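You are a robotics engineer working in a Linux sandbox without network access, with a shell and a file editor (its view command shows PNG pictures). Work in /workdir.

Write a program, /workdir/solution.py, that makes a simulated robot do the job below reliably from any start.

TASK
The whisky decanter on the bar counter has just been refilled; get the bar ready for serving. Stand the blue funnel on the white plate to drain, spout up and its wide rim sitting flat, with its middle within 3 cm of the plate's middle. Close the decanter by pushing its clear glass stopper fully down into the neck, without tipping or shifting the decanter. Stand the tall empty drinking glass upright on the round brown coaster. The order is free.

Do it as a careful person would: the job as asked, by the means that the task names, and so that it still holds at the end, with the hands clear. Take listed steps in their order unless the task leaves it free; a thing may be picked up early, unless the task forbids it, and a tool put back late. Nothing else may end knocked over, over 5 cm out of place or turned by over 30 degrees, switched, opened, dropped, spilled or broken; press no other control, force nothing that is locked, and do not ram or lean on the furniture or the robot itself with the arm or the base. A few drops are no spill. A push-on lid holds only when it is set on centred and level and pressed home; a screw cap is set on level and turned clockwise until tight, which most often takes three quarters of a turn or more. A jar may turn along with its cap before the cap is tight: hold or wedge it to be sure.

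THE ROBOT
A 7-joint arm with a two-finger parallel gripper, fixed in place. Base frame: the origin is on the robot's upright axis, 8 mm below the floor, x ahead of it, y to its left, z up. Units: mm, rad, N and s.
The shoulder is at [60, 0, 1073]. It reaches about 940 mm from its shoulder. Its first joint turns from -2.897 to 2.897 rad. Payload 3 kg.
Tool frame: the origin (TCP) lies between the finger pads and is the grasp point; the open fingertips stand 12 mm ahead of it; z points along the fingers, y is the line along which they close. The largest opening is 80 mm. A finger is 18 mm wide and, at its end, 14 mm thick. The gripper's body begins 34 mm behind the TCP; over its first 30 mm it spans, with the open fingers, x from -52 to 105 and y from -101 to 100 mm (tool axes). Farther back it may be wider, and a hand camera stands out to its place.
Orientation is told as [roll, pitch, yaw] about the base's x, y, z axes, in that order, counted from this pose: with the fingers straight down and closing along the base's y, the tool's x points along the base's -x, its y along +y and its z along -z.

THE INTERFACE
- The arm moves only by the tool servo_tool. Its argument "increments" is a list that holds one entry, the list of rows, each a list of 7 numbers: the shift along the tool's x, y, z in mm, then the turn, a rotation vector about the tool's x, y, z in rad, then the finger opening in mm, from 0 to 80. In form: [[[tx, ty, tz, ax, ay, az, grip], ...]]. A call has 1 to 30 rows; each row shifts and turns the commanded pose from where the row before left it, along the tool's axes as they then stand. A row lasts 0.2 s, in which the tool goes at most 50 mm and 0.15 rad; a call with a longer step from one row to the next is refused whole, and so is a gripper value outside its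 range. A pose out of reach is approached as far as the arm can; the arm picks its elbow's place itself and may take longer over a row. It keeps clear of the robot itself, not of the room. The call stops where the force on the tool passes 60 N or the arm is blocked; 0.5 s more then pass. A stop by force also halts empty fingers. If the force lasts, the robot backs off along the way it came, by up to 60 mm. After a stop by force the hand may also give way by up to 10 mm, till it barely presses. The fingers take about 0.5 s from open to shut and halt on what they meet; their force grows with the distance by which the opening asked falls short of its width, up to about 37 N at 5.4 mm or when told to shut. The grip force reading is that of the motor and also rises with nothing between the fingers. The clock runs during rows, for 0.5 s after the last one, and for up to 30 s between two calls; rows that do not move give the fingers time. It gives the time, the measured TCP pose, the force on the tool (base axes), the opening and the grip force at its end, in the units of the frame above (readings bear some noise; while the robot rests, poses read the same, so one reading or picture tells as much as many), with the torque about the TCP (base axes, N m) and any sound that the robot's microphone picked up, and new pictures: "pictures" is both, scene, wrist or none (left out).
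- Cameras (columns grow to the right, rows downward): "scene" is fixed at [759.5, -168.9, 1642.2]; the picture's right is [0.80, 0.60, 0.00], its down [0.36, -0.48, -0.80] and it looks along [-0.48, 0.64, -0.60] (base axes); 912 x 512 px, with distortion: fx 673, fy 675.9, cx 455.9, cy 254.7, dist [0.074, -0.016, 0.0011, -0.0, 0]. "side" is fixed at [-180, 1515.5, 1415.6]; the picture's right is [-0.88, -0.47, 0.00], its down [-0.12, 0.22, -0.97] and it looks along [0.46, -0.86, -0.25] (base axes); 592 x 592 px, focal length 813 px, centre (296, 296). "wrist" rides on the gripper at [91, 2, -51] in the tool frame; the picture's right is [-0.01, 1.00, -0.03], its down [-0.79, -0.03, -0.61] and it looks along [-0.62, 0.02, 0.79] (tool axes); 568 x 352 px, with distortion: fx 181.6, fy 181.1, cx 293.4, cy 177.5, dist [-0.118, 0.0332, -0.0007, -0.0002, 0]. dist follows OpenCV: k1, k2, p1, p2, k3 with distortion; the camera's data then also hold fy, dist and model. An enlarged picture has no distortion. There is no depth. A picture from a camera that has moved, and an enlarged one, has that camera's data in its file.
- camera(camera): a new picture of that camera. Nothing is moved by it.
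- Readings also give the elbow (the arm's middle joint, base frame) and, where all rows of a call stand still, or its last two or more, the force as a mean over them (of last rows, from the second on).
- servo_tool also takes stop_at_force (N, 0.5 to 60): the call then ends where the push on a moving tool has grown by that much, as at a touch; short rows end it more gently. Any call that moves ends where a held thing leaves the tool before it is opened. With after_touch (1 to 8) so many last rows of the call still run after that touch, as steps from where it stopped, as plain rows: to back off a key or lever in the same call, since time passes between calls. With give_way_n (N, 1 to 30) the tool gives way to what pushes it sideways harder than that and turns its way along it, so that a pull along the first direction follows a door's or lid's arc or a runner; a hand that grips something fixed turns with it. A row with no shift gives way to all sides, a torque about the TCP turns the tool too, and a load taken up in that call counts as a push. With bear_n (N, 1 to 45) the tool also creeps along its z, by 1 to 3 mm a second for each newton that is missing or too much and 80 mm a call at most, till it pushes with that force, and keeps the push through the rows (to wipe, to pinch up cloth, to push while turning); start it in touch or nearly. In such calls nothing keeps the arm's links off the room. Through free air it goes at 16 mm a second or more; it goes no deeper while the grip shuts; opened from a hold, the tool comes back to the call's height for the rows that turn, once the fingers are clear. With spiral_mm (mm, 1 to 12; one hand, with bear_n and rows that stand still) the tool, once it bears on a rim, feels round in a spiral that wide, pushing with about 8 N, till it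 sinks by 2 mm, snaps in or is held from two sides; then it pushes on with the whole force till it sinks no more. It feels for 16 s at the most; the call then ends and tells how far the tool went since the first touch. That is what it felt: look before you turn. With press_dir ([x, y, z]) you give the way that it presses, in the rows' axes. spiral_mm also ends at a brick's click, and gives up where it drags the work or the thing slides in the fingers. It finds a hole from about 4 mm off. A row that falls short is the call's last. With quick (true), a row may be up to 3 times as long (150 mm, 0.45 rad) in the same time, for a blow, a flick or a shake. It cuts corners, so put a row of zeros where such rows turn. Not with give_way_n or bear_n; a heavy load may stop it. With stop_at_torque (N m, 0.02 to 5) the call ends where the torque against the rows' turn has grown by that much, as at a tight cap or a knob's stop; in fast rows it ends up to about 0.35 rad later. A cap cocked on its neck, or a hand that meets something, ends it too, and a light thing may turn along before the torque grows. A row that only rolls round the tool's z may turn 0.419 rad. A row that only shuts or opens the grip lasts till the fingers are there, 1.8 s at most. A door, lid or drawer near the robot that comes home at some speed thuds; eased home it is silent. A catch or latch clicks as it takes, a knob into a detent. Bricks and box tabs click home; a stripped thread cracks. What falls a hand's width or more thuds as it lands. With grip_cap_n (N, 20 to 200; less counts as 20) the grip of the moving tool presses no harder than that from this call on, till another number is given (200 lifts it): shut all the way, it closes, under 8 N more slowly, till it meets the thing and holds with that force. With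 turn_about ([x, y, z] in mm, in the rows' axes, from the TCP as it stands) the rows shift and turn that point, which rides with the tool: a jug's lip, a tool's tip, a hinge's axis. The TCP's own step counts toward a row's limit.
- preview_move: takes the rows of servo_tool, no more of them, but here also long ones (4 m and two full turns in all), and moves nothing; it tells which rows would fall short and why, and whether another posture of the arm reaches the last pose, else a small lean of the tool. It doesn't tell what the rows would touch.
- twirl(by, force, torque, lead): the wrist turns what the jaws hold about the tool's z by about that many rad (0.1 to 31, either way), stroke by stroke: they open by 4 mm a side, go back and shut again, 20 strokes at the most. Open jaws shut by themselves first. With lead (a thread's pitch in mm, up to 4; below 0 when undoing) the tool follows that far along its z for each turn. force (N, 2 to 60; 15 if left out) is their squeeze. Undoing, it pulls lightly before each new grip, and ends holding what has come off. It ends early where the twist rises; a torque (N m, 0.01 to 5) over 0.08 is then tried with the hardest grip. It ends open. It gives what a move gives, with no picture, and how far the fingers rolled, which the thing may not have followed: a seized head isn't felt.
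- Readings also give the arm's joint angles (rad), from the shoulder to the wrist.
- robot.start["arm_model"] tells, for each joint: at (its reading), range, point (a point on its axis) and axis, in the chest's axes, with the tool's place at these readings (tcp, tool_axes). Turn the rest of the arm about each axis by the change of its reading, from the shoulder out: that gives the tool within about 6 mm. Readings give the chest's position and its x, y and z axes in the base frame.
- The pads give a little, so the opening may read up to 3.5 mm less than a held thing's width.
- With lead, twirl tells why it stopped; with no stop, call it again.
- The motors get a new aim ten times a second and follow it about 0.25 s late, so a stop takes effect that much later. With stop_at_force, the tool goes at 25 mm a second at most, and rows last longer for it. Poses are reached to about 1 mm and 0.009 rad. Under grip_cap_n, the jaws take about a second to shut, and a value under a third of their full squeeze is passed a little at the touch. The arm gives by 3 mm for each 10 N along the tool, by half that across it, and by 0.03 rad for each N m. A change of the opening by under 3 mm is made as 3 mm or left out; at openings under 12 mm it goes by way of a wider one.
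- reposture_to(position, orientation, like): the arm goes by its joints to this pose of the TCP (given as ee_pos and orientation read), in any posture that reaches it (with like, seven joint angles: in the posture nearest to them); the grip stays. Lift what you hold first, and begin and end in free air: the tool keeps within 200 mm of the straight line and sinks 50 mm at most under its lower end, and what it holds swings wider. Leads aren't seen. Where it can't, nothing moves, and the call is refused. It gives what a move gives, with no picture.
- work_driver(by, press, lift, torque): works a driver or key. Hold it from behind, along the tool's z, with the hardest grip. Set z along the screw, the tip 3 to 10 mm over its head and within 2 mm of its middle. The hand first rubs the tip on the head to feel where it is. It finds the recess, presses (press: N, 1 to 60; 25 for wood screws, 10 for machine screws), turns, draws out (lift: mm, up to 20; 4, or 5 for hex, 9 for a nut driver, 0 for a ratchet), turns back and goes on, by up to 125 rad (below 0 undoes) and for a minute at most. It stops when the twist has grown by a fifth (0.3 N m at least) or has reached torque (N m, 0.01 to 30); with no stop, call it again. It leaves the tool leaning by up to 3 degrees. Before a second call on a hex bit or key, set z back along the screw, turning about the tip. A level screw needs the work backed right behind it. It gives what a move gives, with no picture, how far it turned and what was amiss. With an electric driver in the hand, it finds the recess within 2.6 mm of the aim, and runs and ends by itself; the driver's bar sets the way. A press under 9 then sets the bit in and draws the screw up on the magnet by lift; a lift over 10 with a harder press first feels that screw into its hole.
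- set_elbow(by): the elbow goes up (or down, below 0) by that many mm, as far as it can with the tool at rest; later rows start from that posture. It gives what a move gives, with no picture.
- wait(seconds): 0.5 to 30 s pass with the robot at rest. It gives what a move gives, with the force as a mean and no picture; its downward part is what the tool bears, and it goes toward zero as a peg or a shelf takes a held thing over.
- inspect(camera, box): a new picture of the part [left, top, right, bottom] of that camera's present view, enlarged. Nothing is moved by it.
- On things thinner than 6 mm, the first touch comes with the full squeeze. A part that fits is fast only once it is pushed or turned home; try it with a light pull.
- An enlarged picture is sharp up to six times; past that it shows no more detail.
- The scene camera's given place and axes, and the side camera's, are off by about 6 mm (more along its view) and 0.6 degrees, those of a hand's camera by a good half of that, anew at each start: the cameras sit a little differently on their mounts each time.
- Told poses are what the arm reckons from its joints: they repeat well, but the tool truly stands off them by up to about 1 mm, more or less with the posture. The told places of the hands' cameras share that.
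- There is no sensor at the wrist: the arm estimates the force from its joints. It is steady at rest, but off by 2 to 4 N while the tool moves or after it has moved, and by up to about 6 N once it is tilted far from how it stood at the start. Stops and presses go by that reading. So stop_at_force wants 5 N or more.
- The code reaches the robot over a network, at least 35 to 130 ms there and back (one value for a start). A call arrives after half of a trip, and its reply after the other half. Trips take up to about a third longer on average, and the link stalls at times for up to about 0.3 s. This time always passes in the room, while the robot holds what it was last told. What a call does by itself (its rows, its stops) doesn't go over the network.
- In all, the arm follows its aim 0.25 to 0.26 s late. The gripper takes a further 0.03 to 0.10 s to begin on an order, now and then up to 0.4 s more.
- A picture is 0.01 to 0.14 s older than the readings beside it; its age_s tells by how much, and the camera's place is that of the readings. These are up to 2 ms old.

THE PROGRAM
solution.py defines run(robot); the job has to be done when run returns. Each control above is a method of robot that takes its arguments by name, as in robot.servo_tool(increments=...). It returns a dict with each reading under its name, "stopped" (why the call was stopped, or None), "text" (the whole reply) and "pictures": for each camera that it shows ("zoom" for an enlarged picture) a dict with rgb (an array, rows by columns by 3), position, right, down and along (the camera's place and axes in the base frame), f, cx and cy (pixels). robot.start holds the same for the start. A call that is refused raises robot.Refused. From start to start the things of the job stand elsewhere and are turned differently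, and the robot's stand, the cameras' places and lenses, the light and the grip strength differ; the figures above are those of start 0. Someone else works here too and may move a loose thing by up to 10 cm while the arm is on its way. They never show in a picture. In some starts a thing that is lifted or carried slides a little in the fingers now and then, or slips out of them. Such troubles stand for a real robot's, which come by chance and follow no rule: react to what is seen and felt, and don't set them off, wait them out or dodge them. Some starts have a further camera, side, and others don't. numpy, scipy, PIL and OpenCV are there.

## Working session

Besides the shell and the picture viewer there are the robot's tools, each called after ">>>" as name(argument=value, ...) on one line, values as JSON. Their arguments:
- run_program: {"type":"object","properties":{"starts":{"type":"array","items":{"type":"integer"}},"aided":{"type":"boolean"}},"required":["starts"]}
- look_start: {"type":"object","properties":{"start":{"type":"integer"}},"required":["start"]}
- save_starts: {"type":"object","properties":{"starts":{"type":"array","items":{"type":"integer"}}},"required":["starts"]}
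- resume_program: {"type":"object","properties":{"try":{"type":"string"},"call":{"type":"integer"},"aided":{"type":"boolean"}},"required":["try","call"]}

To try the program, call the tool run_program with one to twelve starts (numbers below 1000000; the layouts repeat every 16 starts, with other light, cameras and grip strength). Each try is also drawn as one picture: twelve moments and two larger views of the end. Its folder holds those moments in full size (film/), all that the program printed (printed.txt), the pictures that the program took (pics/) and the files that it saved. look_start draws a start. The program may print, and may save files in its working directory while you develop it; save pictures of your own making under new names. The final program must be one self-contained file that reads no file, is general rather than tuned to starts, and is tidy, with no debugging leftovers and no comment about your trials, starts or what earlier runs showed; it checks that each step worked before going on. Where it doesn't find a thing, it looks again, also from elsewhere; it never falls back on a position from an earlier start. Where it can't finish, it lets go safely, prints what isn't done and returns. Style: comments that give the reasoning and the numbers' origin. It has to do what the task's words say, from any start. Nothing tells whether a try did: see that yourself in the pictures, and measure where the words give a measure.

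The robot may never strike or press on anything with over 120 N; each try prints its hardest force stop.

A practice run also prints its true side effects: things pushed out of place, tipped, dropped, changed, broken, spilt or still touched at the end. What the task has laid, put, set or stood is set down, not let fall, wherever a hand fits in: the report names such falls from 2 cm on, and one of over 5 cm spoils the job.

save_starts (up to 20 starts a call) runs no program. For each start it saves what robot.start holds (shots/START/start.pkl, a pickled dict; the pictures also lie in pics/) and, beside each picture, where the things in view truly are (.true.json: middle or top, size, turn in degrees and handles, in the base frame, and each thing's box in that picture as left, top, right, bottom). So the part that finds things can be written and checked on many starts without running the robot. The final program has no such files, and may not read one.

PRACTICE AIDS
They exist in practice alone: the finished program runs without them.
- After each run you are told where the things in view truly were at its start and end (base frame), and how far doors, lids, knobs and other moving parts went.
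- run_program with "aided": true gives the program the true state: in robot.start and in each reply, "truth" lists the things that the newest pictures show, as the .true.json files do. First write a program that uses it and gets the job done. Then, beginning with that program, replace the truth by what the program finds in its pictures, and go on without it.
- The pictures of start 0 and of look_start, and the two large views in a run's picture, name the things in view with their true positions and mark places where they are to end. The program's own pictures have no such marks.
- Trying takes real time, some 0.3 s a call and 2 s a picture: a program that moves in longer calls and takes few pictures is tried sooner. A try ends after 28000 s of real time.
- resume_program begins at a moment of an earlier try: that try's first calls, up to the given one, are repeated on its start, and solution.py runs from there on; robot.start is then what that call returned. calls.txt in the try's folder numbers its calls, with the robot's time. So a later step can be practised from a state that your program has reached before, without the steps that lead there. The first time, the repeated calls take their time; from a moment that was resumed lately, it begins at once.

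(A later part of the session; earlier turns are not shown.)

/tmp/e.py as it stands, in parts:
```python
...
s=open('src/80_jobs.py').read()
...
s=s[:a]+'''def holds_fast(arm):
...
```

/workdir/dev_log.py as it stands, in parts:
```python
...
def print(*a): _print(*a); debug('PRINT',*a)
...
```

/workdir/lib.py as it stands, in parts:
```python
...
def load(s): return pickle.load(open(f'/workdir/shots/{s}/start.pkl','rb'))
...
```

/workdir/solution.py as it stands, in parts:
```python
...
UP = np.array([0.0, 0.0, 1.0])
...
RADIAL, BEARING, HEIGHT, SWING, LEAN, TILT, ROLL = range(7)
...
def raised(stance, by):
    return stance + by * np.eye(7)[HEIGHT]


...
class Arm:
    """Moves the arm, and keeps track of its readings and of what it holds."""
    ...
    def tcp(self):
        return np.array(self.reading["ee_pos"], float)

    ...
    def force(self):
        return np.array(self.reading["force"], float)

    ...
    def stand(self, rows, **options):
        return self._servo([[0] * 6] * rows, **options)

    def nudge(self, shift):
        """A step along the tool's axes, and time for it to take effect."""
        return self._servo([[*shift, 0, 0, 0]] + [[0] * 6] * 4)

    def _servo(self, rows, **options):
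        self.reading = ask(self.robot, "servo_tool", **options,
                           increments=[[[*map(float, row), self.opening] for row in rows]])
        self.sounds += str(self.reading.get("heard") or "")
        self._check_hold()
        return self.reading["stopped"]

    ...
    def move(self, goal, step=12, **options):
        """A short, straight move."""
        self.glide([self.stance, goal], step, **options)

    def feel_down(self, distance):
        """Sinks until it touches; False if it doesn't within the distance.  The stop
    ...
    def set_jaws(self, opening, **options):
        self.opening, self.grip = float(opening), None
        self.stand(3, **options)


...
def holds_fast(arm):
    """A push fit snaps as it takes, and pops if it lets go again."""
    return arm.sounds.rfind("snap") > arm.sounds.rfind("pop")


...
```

```bash
cd /workdir && cat > t40.py <<'EOF'
import sys,pickle,numpy as np
np.set_printoptions(precision=2,suppress=True,linewidth=200)
f=lambda a,p=1:' '.join('%.*f'%(p,x) for x in a)
for d in sys.argv[1:]:
    L=pickle.load(open('runs/'+d+'/log.pkl','rb'));print('==',d)
    idx=[i for i,(n,kw,r) in enumerate(L) if 'bear_n' in kw]
    on=False
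    for i in range(idx[0]-1,len(L)):
        n,kw,r=L[i]
        if i+1 in idx: on=True
        if n!='servo_tool':
            if on: print()
            on=False
        if not on: continue
        T={t['name']:t for t in r.get('truth') or []};s=T.get('decanter stopper');c=T.get('crystal decanter')
        inc=np.array(kw['increments'][0])
        print(i,kw.get('bear_n') or 'dz%.1f'%inc[:,2].sum(),'|',f(r['ee_pos']),'F',f(r['force']),'M',f(r['moment'],2),'g',r['finger_gap'],r['gripper_force'],r.get('heard') or '',*([f(s['centre'],0),'t',s['tilt']] if s else []),*(['d',f(c['centre'],0),c.get('tilt')] if c else []))
EOF
python3 t40.py 024_start104 024_start72 | cut -c1-140
```

```text
== 024_start104
80 dz16.5 | 389.0 292.5 1151.9 F 0.7 -0.8 0.5 M 0.22 -0.20 0.05 g 47.8 34.4  389 293 1140 t 0 d 389 294 1020 0
81 15 | 389.1 292.8 1151.6 F -0.8 -1.8 15.4 M 0.06 -0.12 0.06 g 47.8 35.2  389 294 1140 t 0 d 389 294 1020 0
82 25 | 388.9 293.0 1151.5 F 0.4 -2.1 24.9 M 0.08 -0.11 0.07 g 47.8 35.0  389 294 1140 t 0 d 389 294 1020 0
83 35 | 388.9 293.2 1151.3 F -0.6 -3.4 34.5 M 0.15 -0.12 0.09 g 47.8 35.1  389 294 1140 t 1 d 389 294 1020 0
84 45 | 388.8 293.2 1148.4 F -2.0 -1.7 42.5 M 0.26 -0.12 0.08 g 47.8 34.9 snap 389 294 1139 t 0 d 389 294 1020 0
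85 dz2.5 | 388.9 293.3 1145.6 F -2.5 -2.4 42.3 M 0.29 -0.10 0.09 g 47.8 35.3  389 294 1139 t 0 d 389 294 1020 0
86 dz-7.8 | 388.9 293.3 1145.4 F -1.4 -1.5 27.6 M 0.37 -0.21 0.09 g 47.8 35.2  389 294 1139 t 0 d 389 294 1020 0
87 dz-4.1 | 388.9 293.3 1145.4 F 0.5 0.2 19.4 M 0.39 -0.26 0.10 g 47.8 34.3  389 294 1139 t 0 d 389 294 1020 0
88 dz-2.1 | 388.9 293.3 1145.4 F 0.8 0.4 15.9 M 0.38 -0.29 0.10 g 47.8 34.9  389 294 1139 t 0 d 389 294 1020 0
89 dz0.0 | 388.9 293.3 1145.4 F 1.3 -1.6 0.5 M 0.26 -0.07 0.09 g 55.9 0.0  389 294 1139 t 0 d 389 294 1020 0
90 dz0.0 | 388.9 293.2 1145.4 F 1.2 -1.6 0.4 M 0.27 -0.07 0.08 g 79.8 0.0  389 294 1139 t 0 d 389 294 1020 0
91 dz-61.9 | 388.7 292.8 1200.2 F 1.1 -0.7 -1.2 M 0.03 -0.03 0.01 g 79.8 0.0  389 294 1139 t 0 d 389 294 1020 0

119 dz0.0 | 388.8 294.1 1150.0 F -0.1 -1.9 0.9 M 0.17 -0.17 0.03 g 47.6 35.6 pop 389 294 1139 t 0 d 389 294 1020 0
120 15 | 389.0 294.2 1150.0 F -1.8 -3.7 13.7 M 0.22 -0.21 0.05 g 47.6 35.3  389 294 1139 t 1 d 389 294 1020 0
121 25 | 389.1 294.1 1149.8 F -4.6 -3.3 27.2 M 0.21 -0.12 0.05 g 47.6 35.1  389 294 1139 t 1 d 389 294 1020 0
122 35 | 389.1 294.1 1149.7 F 0.0 -0.6 34.6 M 0.22 -0.17 0.11 g 47.6 35.2 snap 389 294 1139 t 1 d 389 294 1020 0
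123 dz-5.9 | 389.0 294.1 1150.1 F -3.0 -2.4 23.6 M 0.26 -0.01 0.05 g 47.6 35.1  389 294 1139 t 0 d 389 294 1020 0
124 dz-3.1 | 389.0 294.1 1150.1 F -2.3 -1.9 17.7 M 0.29 -0.08 0.03 g 47.6 35.0  389 294 1139 t 0 d 389 294 1020 0
125 dz-1.7 | 389.0 294.0 1150.1 F -2.4 -1.8 16.0 M 0.29 -0.07 0.03 g 47.6 35.5  389 294 1139 t 0 d 389 294 1020 0
126 dz0.0 | 389.0 294.1 1149.6 F 0.9 -3.1 -0.4 M 0.31 -0.07 0.10 g 55.4 0.1 pop 389 294 1139 t 0 d 389 294 1020 0
127 dz0.0 | 389.0 294.0 1149.6 F 0.9 -3.1 -0.3 M 0.30 -0.07 0.09 g 80.0 0.2  389 294 1139 t 0 d 389 294 1020 0
128 dz-61.9 | 390.1 294.2 1204.5 F 1.0 1.0 -1.0 M -0.02 0.08 0.05 g 80.0 0.0  389 294 1139 t 0 d 389 294 1020 0

156 dz0.0 | 388.6 293.5 1149.9 F 2.1 -1.9 0.5 M 0.29 0.15 0.11 g 47.6 34.7  389 294 1139 t 0 d 389 294 1020 0
157 15 | 388.8 293.7 1149.9 F -0.2 -3.6 16.6 M 0.22 0.17 0.06 g 47.6 34.9  389 294 1139 t 1 d 389 294 1020 0
158 25 | 388.9 293.8 1149.9 F -1.1 -4.4 26.1 M 0.17 0.20 0.07 g 47.6 34.7  389 294 1139 t 1 d 389 294 1020 0
159 35 | 388.9 293.8 1149.8 F 1.8 -3.1 35.5 M 0.13 0.24 0.16 g 47.6 34.7 snap 389 294 1139 t 1 d 389 294 1020 0
160 dz-6.1 | 389.0 293.8 1149.7 F 2.9 -2.1 25.1 M 0.08 0.23 0.04 g 47.6 34.4 pop 389 294 1139 t 0 d 389 294 1020 0
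161 dz-3.5 | 388.9 293.8 1149.7 F 0.7 -2.9 19.4 M 0.02 0.30 0.09 g 47.6 34.5  389 294 1139 t 0 d 389 294 1020 0
162 dz-2.1 | 388.9 293.8 1149.7 F 0.8 -2.4 13.6 M 0.19 0.15 0.05 g 47.6 35.2  389 294 1139 t 0 d 389 294 1020 0
163 dz0.0 | 388.8 293.9 1149.7 F 2.8 -0.1 0.9 M 0.04 0.19 0.08 g 55.7 0.2  389 294 1139 t 0 d 389 294 1020 0
164 dz0.0 | 388.8 293.9 1149.7 F 2.7 -0.1 0.9 M 0.03 0.18 0.09 g 79.6 0.1  389 294 1139 t 0 d 389 294 1020 0
165 dz-61.9 | 389.1 293.7 1205.9 F 2.3 -1.7 -1.8 M 0.30 0.19 0.13 g 79.6 0.0  389 294 1139 t 0 d 389 294 1020 0

193 dz0.0 | 388.4 294.3 1150.1 F 2.3 -0.7 1.0 M 0.05 0.03 0.06 g 47.6 35.3  388 295 1139 t 1 d 389 294 1020 0
194 15 | 388.9 294.3 1150.0 F 3.2 -0.9 15.9 M -0.06 0.03 0.08 g 47.6 34.8  389 295 1139 t 1 d 389 294 1020 0
195 25 | 388.9 294.4 1149.9 F 2.8 -1.5 23.5 M 0.08 0.07 0.13 g 47.6 34.8  389 295 1139 t 1 d 389 294 1020 0
196 35 | 388.9 294.4 1149.8 F 1.6 -3.1 33.6 M 0.16 0.09 0.08 g 47.6 34.8 snap 389 295 1139 t 1 d 389 294 1020 0
197 dz-5.6 | 388.8 294.4 1149.6 F 4.5 -1.5 24.3 M 0.11 0.21 -0.01 g 47.6 34.9 pop 389 295 1139 t 1 d 389 294 1020 0
198 dz-3.3 | 388.8 294.4 1149.6 F 1.7 -3.9 20.5 M 0.40 0.09 -0.04 g 47.6 35.0  389 295 1139 t 1 d 389 294 1020 0
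199 dz-2.4 | 388.7 294.4 1149.6 F 3.6 -2.3 13.5 M 0.29 0.08 -0.07 g 47.6 34.4  389 295 1139 t 1 d 389 294 1020 0
200 dz0.0 | 388.6 294.4 1149.6 F 1.5 -1.3 0.3 M 0.19 0.03 -0.01 g 55.7 0.0  389 295 1139 t 1 d 389 294 1020 0
201 dz0.0 | 388.6 294.4 1149.6 F 1.5 -1.3 0.3 M 0.17 0.04 -0.01 g 79.6 0.0  389 295 1139 t 1 d 389 294 1020 0
202 dz-61.9 | 389.0 294.3 1205.2 F 0.7 0.3 -0.7 M -0.04 -0.11 0.08 g 79.6 0.0  389 295 1139 t 1 d 389 294 1020 0

230 dz0.0 | 388.0 294.2 1149.9 F 2.2 0.3 0.6 M 0.00 0.05 0.14 g 47.6 35.1  388 295 1139 t 1 d 389 295 1020 0
231 15 | 388.5 294.1 1149.7 F 1.5 -0.6 16.2 M -0.16 -0.05 0.10 g 47.6 35.2  389 295 1139 t 1 d 389 295 1020 0
232 25 | 388.5 294.2 1149.6 F 1.1 -1.0 25.3 M -0.13 0.03 0.18 g 47.6 35.3  389 295 1139 t 1 d 389 295 1020 0
233 35 | 388.6 294.2 1149.6 F 0.0 -2.0 35.1 M -0.09 -0.01 0.16 g 47.6 34.7  389 295 1139 t 1 d 389 295 1020 0
234 45 | 388.8 294.3 1146.9 F -1.6 -3.4 42.2 M 0.04 -0.08 -0.03 g 47.6 34.6 snap 389 295 1139 t 1 d 389 295 1020 0
235 dz-7.8 | 388.8 294.5 1146.5 F 0.2 -1.8 27.0 M -0.05 -0.13 0.00 g 47.4 34.7 pop 389 295 1139 t 1 d 389 295 1020 0
236 dz-4.0 | 388.7 294.5 1146.5 F 1.0 -1.3 20.7 M 0.06 -0.17 0.09 g 47.4 34.9  389 295 1139 t 0 d 389 295 1020 0
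237 dz-2.4 | 388.6 294.5 1146.5 F 1.5 -0.1 14.7 M -0.11 -0.13 0.11 g 47.4 34.4  389 295 1139 t 0 d 389 295 1020 0
238 dz0.0 | 388.5 294.5 1146.5 F 0.7 0.2 -0.1 M 0.08 -0.10 0.12 g 55.4 0.1  389 295 1139 t 0 d 389 295 1020 0
239 dz0.0 | 388.5 294.5 1146.5 F 0.7 0.2 -0.2 M 0.08 -0.11 0.11 g 80.0 0.1  389 295 1139 t 0 d 389 295 1020 0
240 dz-61.9 | 389.0 294.0 1201.0 F 1.1 0.4 0.1 M -0.04 0.05 0.03 g 80.0 0.0  389 295 1139 t 0 d 389 295 1020 0

268 dz0.0 | 388.9 294.5 1149.5 F 0.2 -1.5 2.2 M 0.11 0.01 0.12 g 47.6 35.2  389 295 1139 t 0 d 389 295 1020 0
269 15 | 389.2 294.7 1149.5 F -1.8 -3.4 15.4 M 0.21 -0.01 0.11 g 47.6 34.7  389 295 1139 t 1 d 389 295 1020 0
270 25 | 389.2 294.7 1149.5 F -3.0 -4.9 25.2 M 0.11 -0.01 0.10 g 47.6 35.6  389 295 1139 t 1 d 389 295 1020 0
271 35 | 389.3 294.7 1149.4 F -3.6 -5.4 35.1 M 0.16 0.08 0.08 g 47.6 34.6  389 295 1139 t 1 d 389 295 1020 0
272 45 | 389.4 294.8 1147.8 F -2.2 -5.0 43.6 M 0.14 -0.03 0.00 g 47.6 35.2 snap 389 295 1139 t 1 d 389 295 1020 0
273 dz-8.1 | 389.4 295.2 1148.3 F 1.7 -2.0 29.3 M 0.26 -0.06 0.03 g 47.6 34.9 pop 389 295 1140 t 1 d 389 295 1020 0
274 dz-4.6 | 389.5 295.0 1148.3 F 0.4 -1.4 22.0 M 0.29 -0.09 0.03 g 47.6 35.1  389 295 1140 t 1 d 389 295 1020 0
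275 dz-2.7 | 389.3 295.2 1148.4 F 0.7 -2.2 16.0 M 0.30 -0.11 0.04 g 47.6 35.0  389 295 1140 t 1 d 389 295 1020 0
276 dz0.0 | 389.4 295.2 1148.6 F 1.1 -2.0 0.7 M 0.17 0.12 0.04 g 55.4 0.0  389 295 1140 t 0 d 389 295 1020 0
277 dz0.0 | 389.3 295.2 1148.6 F 1.1 -2.1 0.7 M 0.18 0.12 0.05 g 79.6 0.1  389 295 1140 t 0 d 389 295 1020 0
278 dz-61.9 | 389.1 295.4 1203.4 F 0.3 0.1 -0.2 M 0.00 -0.03 0.02 g 79.6 0.1  389 295 1140 t 0 d 389 295 1020 0

== 024_start72
80 dz18.0 | 388.3 293.5 1152.4 F 0.5 -0.4 2.2 M -0.02 0.06 0.11 g 47.4 66.4  389 294 1140 t 0 d 389 294 1020 0
81 15 | 388.3 293.7 1151.2 F -0.4 -1.6 15.3 M -0.08 0.14 0.07 g 47.4 66.4 snap 389 294 1139 t 0 d 389 294 1020 0
82 25 | 388.2 293.8 1151.2 F 1.0 -1.0 25.4 M -0.11 0.15 0.08 g 47.4 66.0  389 294 1139 t 0 d 389 294 1020 0
83 35 | 388.5 294.2 1151.1 F -2.2 -1.5 37.0 M -0.08 0.16 0.06 g 47.4 66.2  389 295 1139 t 0 d 389 295 1020 0
84 45 | 388.7 294.2 1150.9 F -1.5 -1.4 43.7 M -0.01 0.31 0.08 g 47.4 66.9  389 295 1139 t 0 d 389 295 1020 0
85 dz2.5 | 388.8 294.2 1150.8 F -3.4 -2.7 50.0 M -0.02 0.22 0.08 g 47.4 66.4  389 295 1139 t 0 d 389 295 1020 0
86 dz-9.7 | 388.8 294.2 1150.8 F 2.4 -1.5 29.5 M 0.17 0.08 0.05 g 47.4 66.2  389 295 1139 t 0 d 389 295 1020 0
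87 dz-4.6 | 388.8 294.2 1150.8 F 2.6 -0.3 22.0 M 0.20 0.07 0.07 g 47.4 66.1  389 295 1139 t 0 d 389 295 1020 0
88 dz-2.7 | 388.9 294.2 1150.8 F 1.2 -0.1 16.1 M 0.22 0.12 0.05 g 47.4 66.6  389 295 1139 t 0 d 389 295 1020 0
89 dz0.0 | 388.8 294.2 1150.4 F 0.3 -1.0 1.1 M -0.01 -0.02 0.11 g 55.4 0.0 pop 389 295 1139 t 0 d 389 295 1020 0
90 dz0.0 | 388.7 294.2 1150.4 F 0.3 -1.0 1.1 M 0.00 -0.02 0.11 g 80.0 0.1  389 295 1139 t 0 d 389 295 1020 0
91 dz-61.9 | 388.8 294.9 1204.6 F 0.3 -0.3 -0.5 M 0.03 -0.03 0.00 g 80.0 0.0  389 295 1139 t 0 d 389 295 1020 0

119 dz0.0 | 388.2 294.0 1149.8 F -0.2 -0.3 2.2 M -0.08 0.02 0.19 g 47.7 67.2  389 295 1139 t 0 d 389 295 1020 0
120 15 | 388.5 294.1 1150.1 F -0.5 0.6 15.7 M -0.19 0.09 0.16 g 47.7 66.9 snap 389 295 1139 t 0 d 389 295 1020 0
121 dz0.0 | 388.5 294.1 1149.9 F -0.3 -0.2 1.1 M -0.15 0.04 0.10 g 55.7 0.0 pop 389 295 1139 t 0 d 389 295 1020 0
122 dz0.0 | 388.5 294.1 1149.9 F -0.3 -0.2 1.1 M -0.13 0.03 0.10 g 79.7 0.1  389 295 1139 t 0 d 389 295 1020 0
123 dz-61.9 | 388.2 294.2 1204.7 F 1.1 0.7 0.0 M -0.10 0.11 0.01 g 79.7 0.1  389 295 1139 t 0 d 389 295 1020 0

151 dz0.0 | 388.6 295.1 1150.4 F 0.2 0.4 1.3 M -0.09 -0.04 0.04 g 47.4 66.8  389 296 1139 t 1 d 389 295 1020 0
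152 15 | 389.2 295.6 1150.2 F -1.2 -0.8 16.5 M -0.19 0.02 0.02 g 47.4 66.9 snap 389 296 1139 t 1 d 389 296 1020 0
153 dz0.0 | 389.2 295.6 1150.3 F 0.0 0.5 0.7 M -0.06 -0.13 0.02 g 55.4 0.0 pop 389 296 1139 t 0 d 389 296 1020 0
154 dz0.0 | 389.2 295.6 1150.3 F 0.1 0.4 0.7 M -0.06 -0.13 0.03 g 79.4 0.0  389 296 1139 t 0 d 389 296 1020 0
155 dz-61.9 | 388.7 295.2 1204.2 F 0.8 -0.8 -1.1 M -0.03 0.01 -0.02 g 79.4 0.0  389 296 1139 t 0 d 389 296 1020 0
156 dz0.0 | 388.7 295.2 1204.2 F 0.9 -0.8 -1.2 M -0.04 0.02 -0.02 g 79.4 0.0  389 296 1139 t 0 d 389 296 1020 0
157 dz-49.9 | 388.8 295.9 1254.3 F 1.5 -0.2 -0.5 M -0.06 0.13 -0.11 g 79.4 0.1  389 296 1139 t 0 d 389 296 1020 0
158 dz0.0 | 388.8 295.9 1254.2 F 1.5 -0.1 -0.5 M -0.06 0.14 -0.12 g 79.4 0.2  389 296 1139 t 0 d 389 296 1020 0

185 dz0.0 | 388.6 296.0 1149.8 F 1.1 0.0 1.7 M -0.05 -0.06 0.09 g 47.7 67.0  389 297 1139 t 1 d 389 296 1020 0
186 15 | 389.1 296.4 1149.8 F -0.4 -1.1 14.9 M -0.12 -0.07 0.04 g 47.7 66.8 snap 389 297 1139 t 1 d 390 297 1020 0
187 dz0.0 | 389.1 296.5 1149.7 F 0.9 0.0 1.6 M -0.07 -0.07 0.04 g 55.7 0.1 pop 389 297 1139 t 1 d 390 297 1020 0
188 dz0.0 | 389.1 296.5 1149.8 F 0.9 0.0 1.5 M -0.07 -0.06 0.04 g 79.7 0.0  389 297 1139 t 1 d 390 297 1020 0
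189 dz-61.9 | 388.8 296.1 1204.3 F 0.3 0.0 -0.6 M -0.17 -0.07 -0.06 g 79.7 0.1  389 297 1139 t 1 d 390 297 1020 0

216 dz0.0 | 388.5 295.9 1150.0 F 0.6 0.8 1.2 M -0.05 0.11 0.10 g 47.7 67.2  390 297 1139 t 0 d 390 297 1020 0
217 15 | 388.9 296.3 1150.0 F -0.8 -0.4 14.7 M -0.13 0.13 0.06 g 47.7 66.9 snap 390 297 1139 t 0 d 390 297 1020 0
218 dz0.0 | 388.9 296.4 1150.1 F 0.5 0.3 0.6 M -0.02 0.03 0.05 g 55.7 0.0 pop 390 297 1139 t 0 d 390 297 1020 0
219 dz0.0 | 388.9 296.4 1150.1 F 0.5 0.2 0.5 M -0.02 0.02 0.05 g 79.7 0.1  390 297 1139 t 0 d 390 297 1020 0
220 dz-61.9 | 388.8 295.4 1204.3 F -0.2 -0.3 -0.5 M -0.04 -0.09 -0.07 g 79.7 0.0  390 297 1139 t 0 d 390 297 1020 0

248 dz0.0 | 390.0 297.0 1150.6 F 0.0 -0.1 1.3 M -0.02 -0.06 0.02 g 48.0 66.5  390 298 1139 t 0 d 390 297 1020 0
249 15 | 390.3 297.3 1150.5 F -1.4 -0.8 15.0 M -0.08 0.00 0.06 g 48.0 67.0 snap 390 298 1139 t 0 d 390 298 1020 0
250 dz0.0 | 390.3 297.3 1150.6 F -0.4 -0.2 1.0 M -0.02 -0.12 0.01 g 56.0 0.0 pop 390 298 1139 t 0 d 390 298 1020 0
251 dz0.0 | 390.3 297.3 1150.6 F -0.4 -0.2 1.0 M -0.02 -0.12 0.02 g 80.0 0.1  390 298 1139 t 0 d 390 298 1020 0
252 dz-61.9 | 390.0 297.1 1205.6 F 0.6 -0.2 -1.1 M 0.01 0.06 -0.04 g 80.0 0.1  390 298 1139 t 0 d 390 298 1020 0
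```

```bash
cd /workdir && cat > t41.py <<'EOF'
import sys,pickle,glob,numpy as np,os
rows=[]
for d in sorted(glob.glob('runs/0*')):
    if not os.path.exists(d+'/log.pkl') or d[5:8]<sys.argv[1] or d[5:8]>sys.argv[2]: continue
    try: L=pickle.load(open(d+'/log.pkl','rb'))
    except: continue
    idx=[i for i,(n,kw,r) in enumerate(L) if 'bear_n' in kw]
    if not idx: continue
    s=int(d.split('start')[1]); i0=idx[0]; e=i0
    while e<len(L) and L[e][0]=='servo_tool': e+=1
    snd=[(i,L[i][2].get('heard')) for i in range(i0-3,e) if L[i][2].get('heard')]
    T={}
    for n,kw,r in L[:e]:
        for t in r.get('truth') or []: T[t['name']]=t
    rel=''
    if 'decanter stopper' in T and 'crystal decanter' in T:
        k=[k for k in T['crystal decanter'] if 'turn' in k or 'yaw' in k][0]
        rel=round(T['decanter stopper'][k]-T['crystal decanter'][k])%360
    i=snd[0][0] if snd else i0
    rows.append((s%16,d[5:].replace('_start','/'),L[i][1].get('bear_n'),'dz%.1f'%(L[i][2]['ee_pos'][2]-L[i0-1][2].get('ee_pos',L[i0][2]['ee_pos'])[2]),'g%d'%L[i][2]['gripper_force'],L[i][2]['finger_gap'],'rel',rel,'+'.join(h for _,h in snd[1:])))
for r in sorted(rows,key=lambda r:r[:2]): print(*r)
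EOF
python3 t41.py 000 099
```

```text
Traceback (most recent call last):
  File "/workdir/t41.py", line 7, in <module>
    idx=[i for i,(n,kw,r) in enumerate(L) if 'bear_n' in kw]
                 ^^^^^^^^
ValueError: too many values to unpack (expected 3)
```

```bash
cd /workdir && python3 t41.py 008 099
```

```text
0 011/64 15 dz-1.3 g26 47.9 rel 61 
0 013/80 45 dz-1.4 g40 47.6 rel 63 
0 018/80 45 dz-1.3 g39 47.6 rel 329 
0 019/112 25 dz-1.1 g36 47.9 rel  
1 011/65 25 dz-1.1 g66 47.9 rel 324 
1 013/81 25 dz-1.1 g42 47.3 rel 316 
1 019/113 35 dz-1.4 g47 47.9 rel  
1 022/65 25 dz-1.3 g66 47.9 rel 155 
2 011/66 None dz0.0 g50 47.5 rel 286 
2 013/82 45 dz-1.3 g57 48.1 rel 290 
2 019/114 45 dz-8.9 g31 48.1 rel  
2 022/66 3 dz0.0 g51 47.4 rel 82 
3 012/67 25 dz-1.3 g55 47.3 rel 75 
3 013/83 45 dz-1.3 g41 47.4 rel 76 
3 019/115 45 dz-7.4 g20 47.3 rel  
3 021/67 25 dz-1.3 g55 47.7 rel 242 
3 022/67 35 dz-1.1 g54 48.0 rel 76 
4 012/68 15 dz-1.3 g56 47.7 rel 334 
4 013/84 35 dz-1.2 g42 47.8 rel 353 
4 016/100 25 dz-2.1 g36 48.0 rel  
4 019/116 15 dz-1.3 g63 48.0 rel  
4 022/68 3 dz0.0 g56 48.0 rel 74 
5 012/69 15 dz-1.5 g43 47.6 rel 331 
5 013/85 25 dz-1.1 g30 47.6 rel 337 
5 014/85 25 dz-1.5 g29 47.6 rel 269 pop
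5 016/101 None dz0.0 g22 47.6 rel  
5 019/101 None dz0.0 g22 47.6 rel  
5 019/117 25 dz-1.1 g42 47.7 rel  pop+snap
5 021/69 15 dz-1.0 g43 47.9 rel 135 
5 024/117 25 dz-1.2 g42 47.7 rel 342 
6 010/54 20 dz-1.4 g36 47.3 rel 95 
6 012/70 25 dz-1.2 g50 48.0 rel 93 
6 013/86 15 dz-1.4 g31 48.1 rel 98 
6 016/102 45 dz-1.6 g63 48.0 rel  
6 019/118 45 dz-1.4 g38 47.9 rel  
6 021/70 15 dz-1.4 g50 48.0 rel 358 
7 011/71 25 dz-1.0 g54 47.8 rel 136 
7 013/87 35 dz-1.3 g31 47.7 rel 131 
7 016/103 15 dz-1.3 g46 47.3 rel  
7 021/71 25 dz-1.3 g55 47.4 rel 138 
8 012/72 15 dz-1.3 g66 47.4 rel 158 
8 013/88 35 dz-1.9 g52 47.6 rel 151 
8 016/104 45 dz-5.0 g34 47.4 rel  pop
8 019/120 None dz0.1 g40 47.4 rel  
8 021/72 15 dz-1.1 g67 48.0 rel 216 pop
8 024/104 45 dz-3.5 g34 47.8 rel 167 
8 024/72 15 dz-1.2 g66 47.4 rel 167 pop
9 010/57 45 dz-1.2 g60 47.5 rel 253 
9 012/73 15 dz-1.0 g22 48.0 rel 253 
9 013/89 25 dz-1.1 g52 48.0 rel 253 
9 016/105 25 dz-1.2 g61 48.1 rel  
9 019/121 25 dz-1.6 g35 48.0 rel  
9 023/73 15 dz-1.0 g21 47.7 rel 333 
10 012/74 15 dz-1.0 g21 47.7 rel 161 
10 013/90 25 dz-1.3 g40 47.8 rel 161 
10 016/106 35 dz-2.7 g28 47.7 rel  
10 019/122 15 dz-1.0 g43 47.9 rel  
10 021/74 15 dz-1.2 g21 48.1 rel 197 
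11 012/75 15 dz-1.3 g36 48.0 rel 175 
11 016/107 25 dz-2.0 g58 47.6 rel  
12 010/60 45 dz-2.2 g55 47.4 rel 240 
12 012/76 25 dz-1.4 g55 47.9 rel 130 
12 015/76 25 dz-1.2 g56 47.9 rel 53 
12 016/108 45 dz-4.4 g28 47.6 rel  
12 018/76 25 dz-1.3 g55 48.1 rel 324 
13 010/61 None dz-1.2 g0 55.0 rel 106 
13 011/61 45 dz-1.4 g59 47.9 rel 39 
13 012/77 25 dz-1.3 g46 47.8 rel 31 
13 016/109 35 dz-1.6 g27 48.0 rel  
14 011/62 25 dz-1.4 g62 47.8 rel 239 
14 012/78 15 dz-1.1 g30 47.8 rel 239 
14 013/78 15 dz-1.4 g30 47.8 rel 239 
14 016/110 45 dz-1.2 g61 47.6 rel  
15 011/63 15 dz-1.1 g20 47.5 rel 28 
15 012/79 15 dz-1.4 g65 47.6 rel 37 
15 016/111 45 dz-3.1 g28 47.5 rel  pop
15 024/111 45 dz-3.3 g29 47.5 rel 30 
```

```bash
cd /workdir && cat > dev_fit1.py <<'EOF'

def run(robot):
    robot.start=robot.wait(seconds=0.5) if 'joint angles' not in robot.start else robot.start
    arm=Arm(robot); arm.opening=0.0
    way=-UP@arm.axes
    for k in range(14):
        z0=arm.tcp[2]
        for f in (6,10,15,20,25,30,35,40,45):
            arm.stand(8,bear_n=f,press_dir=way.tolist())
            if holds_fast(arm): break
            z0=arm.tcp[2]
        out='yaw %d snap %d z %.1f->%.1f %s'%(k*4,f,z0,arm.tcp[2],arm.sounds[-11:]); z1=arm.tcp[2]
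        last=arm.force
        for j in range(30):
            last=arm.force
            arm.nudge(-0.7*way)
            if not holds_fast(arm) or arm.tcp[2]>z1+3: break
        print(out,'| pop' if not holds_fast(arm) else '| lifts','F',last.round(0),arm.force.round(0),'z %.1f'%arm.tcp[2])
        if holds_fast(arm): return
        arm.sounds=''
        arm.nudge(-8*way)
        arm._servo([[0,0,0,*(np.radians(4)*way)]]+[[0]*6]); way=-UP@arm.axes
        arm._servo([[*(0.5*way),0,0,0]]*24,stop_at_force=5)
EOF
cat src/[0-9]*.py dev_fit1.py > solution.py; sed -n 79,82p runs/024_start72/calls.txt
```

```text
79 166.3 s servo_tool
80 167.6 s servo_tool
81 169.8 s servo_tool
82 171.9 s servo_tool
```

>>> resume_program(try="024_start72", call=80)

```text
start 72: the program ran to its end; ended at 622 s after 252 calls; force stops 0; side effects: decanter/cap is still touched; picture: runs/025_start72/film.png
truly, at the start (base frame, mm): funnel middle [246.0, 412.0, 979.0], turned 141.0 degrees; side plate middle [69.0, 667.0, 926.0], turned -48.0 degrees; crystal decanter middle [389.0, 294.0, 1020.0], turned -180.0 degrees; highball glass middle [407.0, 610.0, 989.0], turned 143.0 degrees; coaster middle [393.0, 815.0, 920.0], turned 69.0 degrees
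truly, at the end (base frame, mm): funnel middle [68.0, 668.0, 985.0], turned -162.0 degrees; side plate middle [69.0, 667.0, 926.0], turned -48.0 degrees; crystal decanter middle [388.0, 293.0, 1020.0], turned 180.0 degrees; highball glass middle [391.0, 815.0, 996.0], turned 150.0 degrees; coaster middle [393.0, 815.0, 920.0], turned 69.0 degrees; decanter stopper middle [388.0, 293.0, 1140.0], turned -68.0 degrees; wine cork middle [564.0, 538.0, 938.0], turned -44.0 degrees
truly, parts that move: left bar cabinet drawer slides from 0 (shut) to 408 (open) mm: 0 at the start, 0 to 0 on the way, 0 at the end
yaw 0 snap 15 z 1152.2->1151.0 snap | pop F [ 0. -1. -2.] [ 1. -0. -1.] z 1152.8
yaw 4 snap 15 z 1151.9->1151.1 snap | pop F [ 0.  0. -3.] [ 0.  0. -1.] z 1152.9
yaw 8 snap 15 z 1151.7->1150.8 snap | pop F [ 2.  0. -2.] [ 2.  0. -0.] z 1152.7
yaw 12 snap 15 z 1151.6->1150.9 snap | pop F [ 1. -0. -3.] [ 1. -0. -1.] z 1152.7
yaw 16 snap 15 z 1151.7->1150.8 snap | pop F [ 1.  1. -2.] [ 1.  0. -0.] z 1152.5
yaw 20 snap 15 z 1151.5->1150.8 snap | pop F [-0.  0. -3.] [ 1. -0. -1.] z 1152.5
yaw 24 snap 15 z 1151.5->1150.6 snap | pop F [-1.  0. -3.] [-0. -0. -0.] z 1152.3
yaw 28 snap 15 z 1151.4->1150.4 snap | pop F [-1.  1. -3.] [-1.  1. -1.] z 1152.3
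yaw 32 snap 15 z 1151.3->1150.3 snap | pop F [1. 0. 6.] [0. 1. 5.] z 1149.5
yaw 36 snap 15 z 1151.0->1150.3 snap | pop F [ 1.  1. -3.] [1. 0. 0.] z 1151.9
yaw 40 snap 15 z 1150.8->1150.0 snap | pop F [1. 0. 0.] [ 0.  0. -0.] z 1151.2
yaw 44 snap 15 z 1151.0->1149.9 snap | pop F [ 0.  1. -3.] [ 1.  1. -0.] z 1151.7
yaw 48 snap 15 z 1150.9->1149.9 snap | pop F [ 0.  1. -1.] [1. 0. 1.] z 1151.7
yaw 52 snap 15 z 1150.8->1149.8 snap | pop F [ 0.  1. -2.] [ 0.  1. -0.] z 1151.7
```

```bash
cd /workdir && cat > dev_fit2.py <<'EOF'

def run(robot):
    robot.start=robot.wait(seconds=0.5) if 'joint angles' not in robot.start else robot.start
    arm=Arm(robot); arm.opening=0.0
    home=arm.stance; rng=np.random.default_rng(1)
    def press():
        way=-UP@arm.axes; z0=arm.tcp[2]
        for f in (15,25,35,45):
            arm.stand(8,bear_n=f,press_dir=way.tolist())
            if holds_fast(arm): break
            z0=arm.tcp[2]
        return '%d %s dz %.1f'%(f,arm.sounds,arm.tcp[2]-z0)
    def ease(to):
        way=-UP@arm.axes;o=''
        for j in range(6):
            if arm.force[2]<to+1.5: break
            d=0.33*(arm.force[2]-to); n=int(d/0.7)+1;was=holds_fast(arm);f=arm.force[2]
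            arm._servo([[*(-d/n*way),0,0,0]]*n+[[0]*6]*2)
            if was and not holds_fast(arm): o+=' POP %.0f>%.0f'%(f,arm.force[2])
        return o+' F %s'%arm.force.round()
    for k in range(12):
        arm.sounds=''
        if k%2:
            o='grip '+press(); o+=ease(2); was=holds_fast(arm)
            arm.set_jaws(56)
            if was and not holds_fast(arm): o+=' POP open'
        else:
            s=arm.stance; arm.set_jaws(56); arm.move(raised(s,50)); arm.set_jaws(0); arm.feel_down(15)
            o='tips z %.1f '%(arm.tcp[2]-s[HEIGHT])+press(); o+=ease(2); was=holds_fast(arm)
            arm.move(raised(s,50),3)
            if was and not holds_fast(arm): o+=' POP lift'
            arm.set_jaws(60); arm.move(s,6)
        print(o,holds_fast(arm))
        # pull it out again
        arm.set_jaws(0); z=arm.tcp[2]; lo=9
        for j in range(40):
            if not holds_fast(arm) or arm.tcp[2]>z+4: break
            arm.nudge(0.7*UP@arm.axes); lo=min(lo,arm.force[2])
        print('     pull',lo,holds_fast(arm))
        if holds_fast(arm):
            for j in range(6):
                arm._servo([[0,0,0,0.03*(-1)**j,0,0],[0,0,0,-0.03*(-1)**j,0,0]])
            if holds_fast(arm): return
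        s=raised(home,8); s[ROLL]+=0.05*k
        arm.move(s,4); arm.move(s,4); arm.feel_down(14)
EOF
cat src/[0-9]*.py dev_fit2.py > solution.py
```

```text
(no output)
```

>>> resume_program(try="024_start72", call=80)

```text
start 72: the program ran to its end; ended at 458 s after 171 calls; force stops 0; side effects: decanter/cap is still touched; picture: runs/026_start72/film.png
truly, at the start (base frame, mm): funnel middle [246.0, 412.0, 979.0], turned 141.0 degrees; side plate middle [69.0, 667.0, 926.0], turned -48.0 degrees; crystal decanter middle [389.0, 294.0, 1020.0], turned -180.0 degrees; highball glass middle [407.0, 610.0, 989.0], turned 143.0 degrees; coaster middle [393.0, 815.0, 920.0], turned 69.0 degrees
truly, at the end (base frame, mm): funnel middle [68.0, 668.0, 985.0], turned -162.0 degrees; side plate middle [69.0, 667.0, 926.0], turned -48.0 degrees; crystal decanter middle [393.0, 295.0, 1020.0], turned 180.0 degrees; highball glass middle [391.0, 815.0, 996.0], turned 150.0 degrees; coaster middle [393.0, 815.0, 920.0], turned 69.0 degrees; decanter stopper middle [393.0, 295.0, 1140.0], turned -44.0 degrees; wine cork middle [564.0, 538.0, 938.0], turned -44.0 degrees
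tips z 38.6 15 snap dz -1.5 F [1. 1. 3.] True
     pull 9 False
grip 15 snap dz -1.5 F [1. 0. 2.] True
     pull -0.1 False
tips z 37.8 15 snap dz -1.4 F [0. 0. 2.] True
     pull 1.8 False
grip 15 snap dz -1.4 F [0. 0. 1.] True
     pull 1.0 False
tips z 36.7 15 snap dz -1.4 F [ 0. -0.  2.] True
     pull 1.3 False
grip 15 snap dz -1.2 F [0. 1. 3.] True
     pull 9 False
tips z 36.7 15 snap dz -1.2 F [2. 1. 3.] True
     pull 9 False
grip 15 snap dz -1.4 F [1. 1. 3.] True
     pull 0.5 False
tips z 36.1 15 snap dz -2.0 F [0. 1. 1.] True
     pull 9 False
grip 15 snap dz -1.2 F [ 1. -1.  2.] True
     pull 9 False
tips z 35.4 15 snap dz -1.6 F [1. 1. 3.] True
     pull 9 False
grip 15 snap dz -1.1 F [-0.  0.  3.] True
     pull 0.2 False
```

>>> resume_program(try="024_start104", call=80)

```text
start 104: the program ran to its end; ended at 596 s after 205 calls; force stops 0; side effects: decanter/cap is still touched; picture: runs/027_start104/film.png
truly, at the start (base frame, mm): funnel middle [246.0, 412.0, 979.0], turned 141.0 degrees; side plate middle [69.0, 667.0, 926.0], turned -48.0 degrees; crystal decanter middle [389.0, 294.0, 1020.0], turned -180.0 degrees; highball glass middle [407.0, 609.0, 989.0], turned 143.0 degrees; coaster middle [393.0, 815.0, 920.0], turned 69.0 degrees; whisky tumbler middle [397.0, 669.0, 1453.0], turned -49.0 degrees; whisky tumbler middle [482.0, 587.0, 1453.0], turned -41.0 degrees
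truly, at the end (base frame, mm): funnel middle [69.0, 666.0, 985.0], turned -162.0 degrees; side plate middle [69.0, 667.0, 926.0], turned -48.0 degrees; crystal decanter middle [387.0, 292.0, 1020.0], turned -178.0 degrees; highball glass middle [393.0, 816.0, 996.0], turned 145.0 degrees; coaster middle [393.0, 815.0, 920.0], turned 69.0 degrees; decanter stopper middle [388.0, 292.0, 1141.0], turned -44.0 degrees; wine cork middle [564.0, 538.0, 938.0], turned -44.0 degrees; whisky tumbler middle [482.0, 587.0, 1453.0], turned -41.0 degrees; coaster middle [623.0, 259.0, 772.0], turned -46.0 degrees; coaster middle [623.0, 259.0, 765.0], turned -45.0 degrees
truly, parts that move: left bar cabinet drawer slides from 0 (shut) to 408 (open) mm: 0 at the start, 0 to 0 on the way, 0 at the end
tips z 39.2 45 snap dz -0.5 F [2. 0. 3.] True
     pull 9 False
grip 45 snap dz -2.4 F [ 3. -0.  3.] True
     pull 9 False
tips z 40.8 45 snap dz -0.3 F [3. 1. 2.] True
     pull 9 False
grip 45 snap dz -3.0 POP 5>4 F [3. 0. 1.] False
     pull 9 False
tips z 42.2 35 snap dz -1.4 F [2. 1. 1.] True
     pull 9 False
grip 45 snap dz -3.8 F [3. 2. 3.] True
     pull 9 False
tips z 44.8 35 snap dz -0.8 F [ 2. -0.  2.] True
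     pull 9 False
grip 45 snap dz -2.5 POP 6>3 F [3. 0. 3.] False
     pull 9 False
tips z 46.2 45 snap dz -0.5 F [ 0. -2.  1.] True
     pull 1.0 False
grip 45 snap dz -1.8 POP 8>2 F [2. 0. 2.] False
     pull 9 False
tips z 45.9 45 snap dz -0.9 F [ 2. -1.  3.] True
     pull 9 False
grip 45 snap dz -2.4 POP 4>1 F [ 3. -0.  1.] False
     pull 9 False
```

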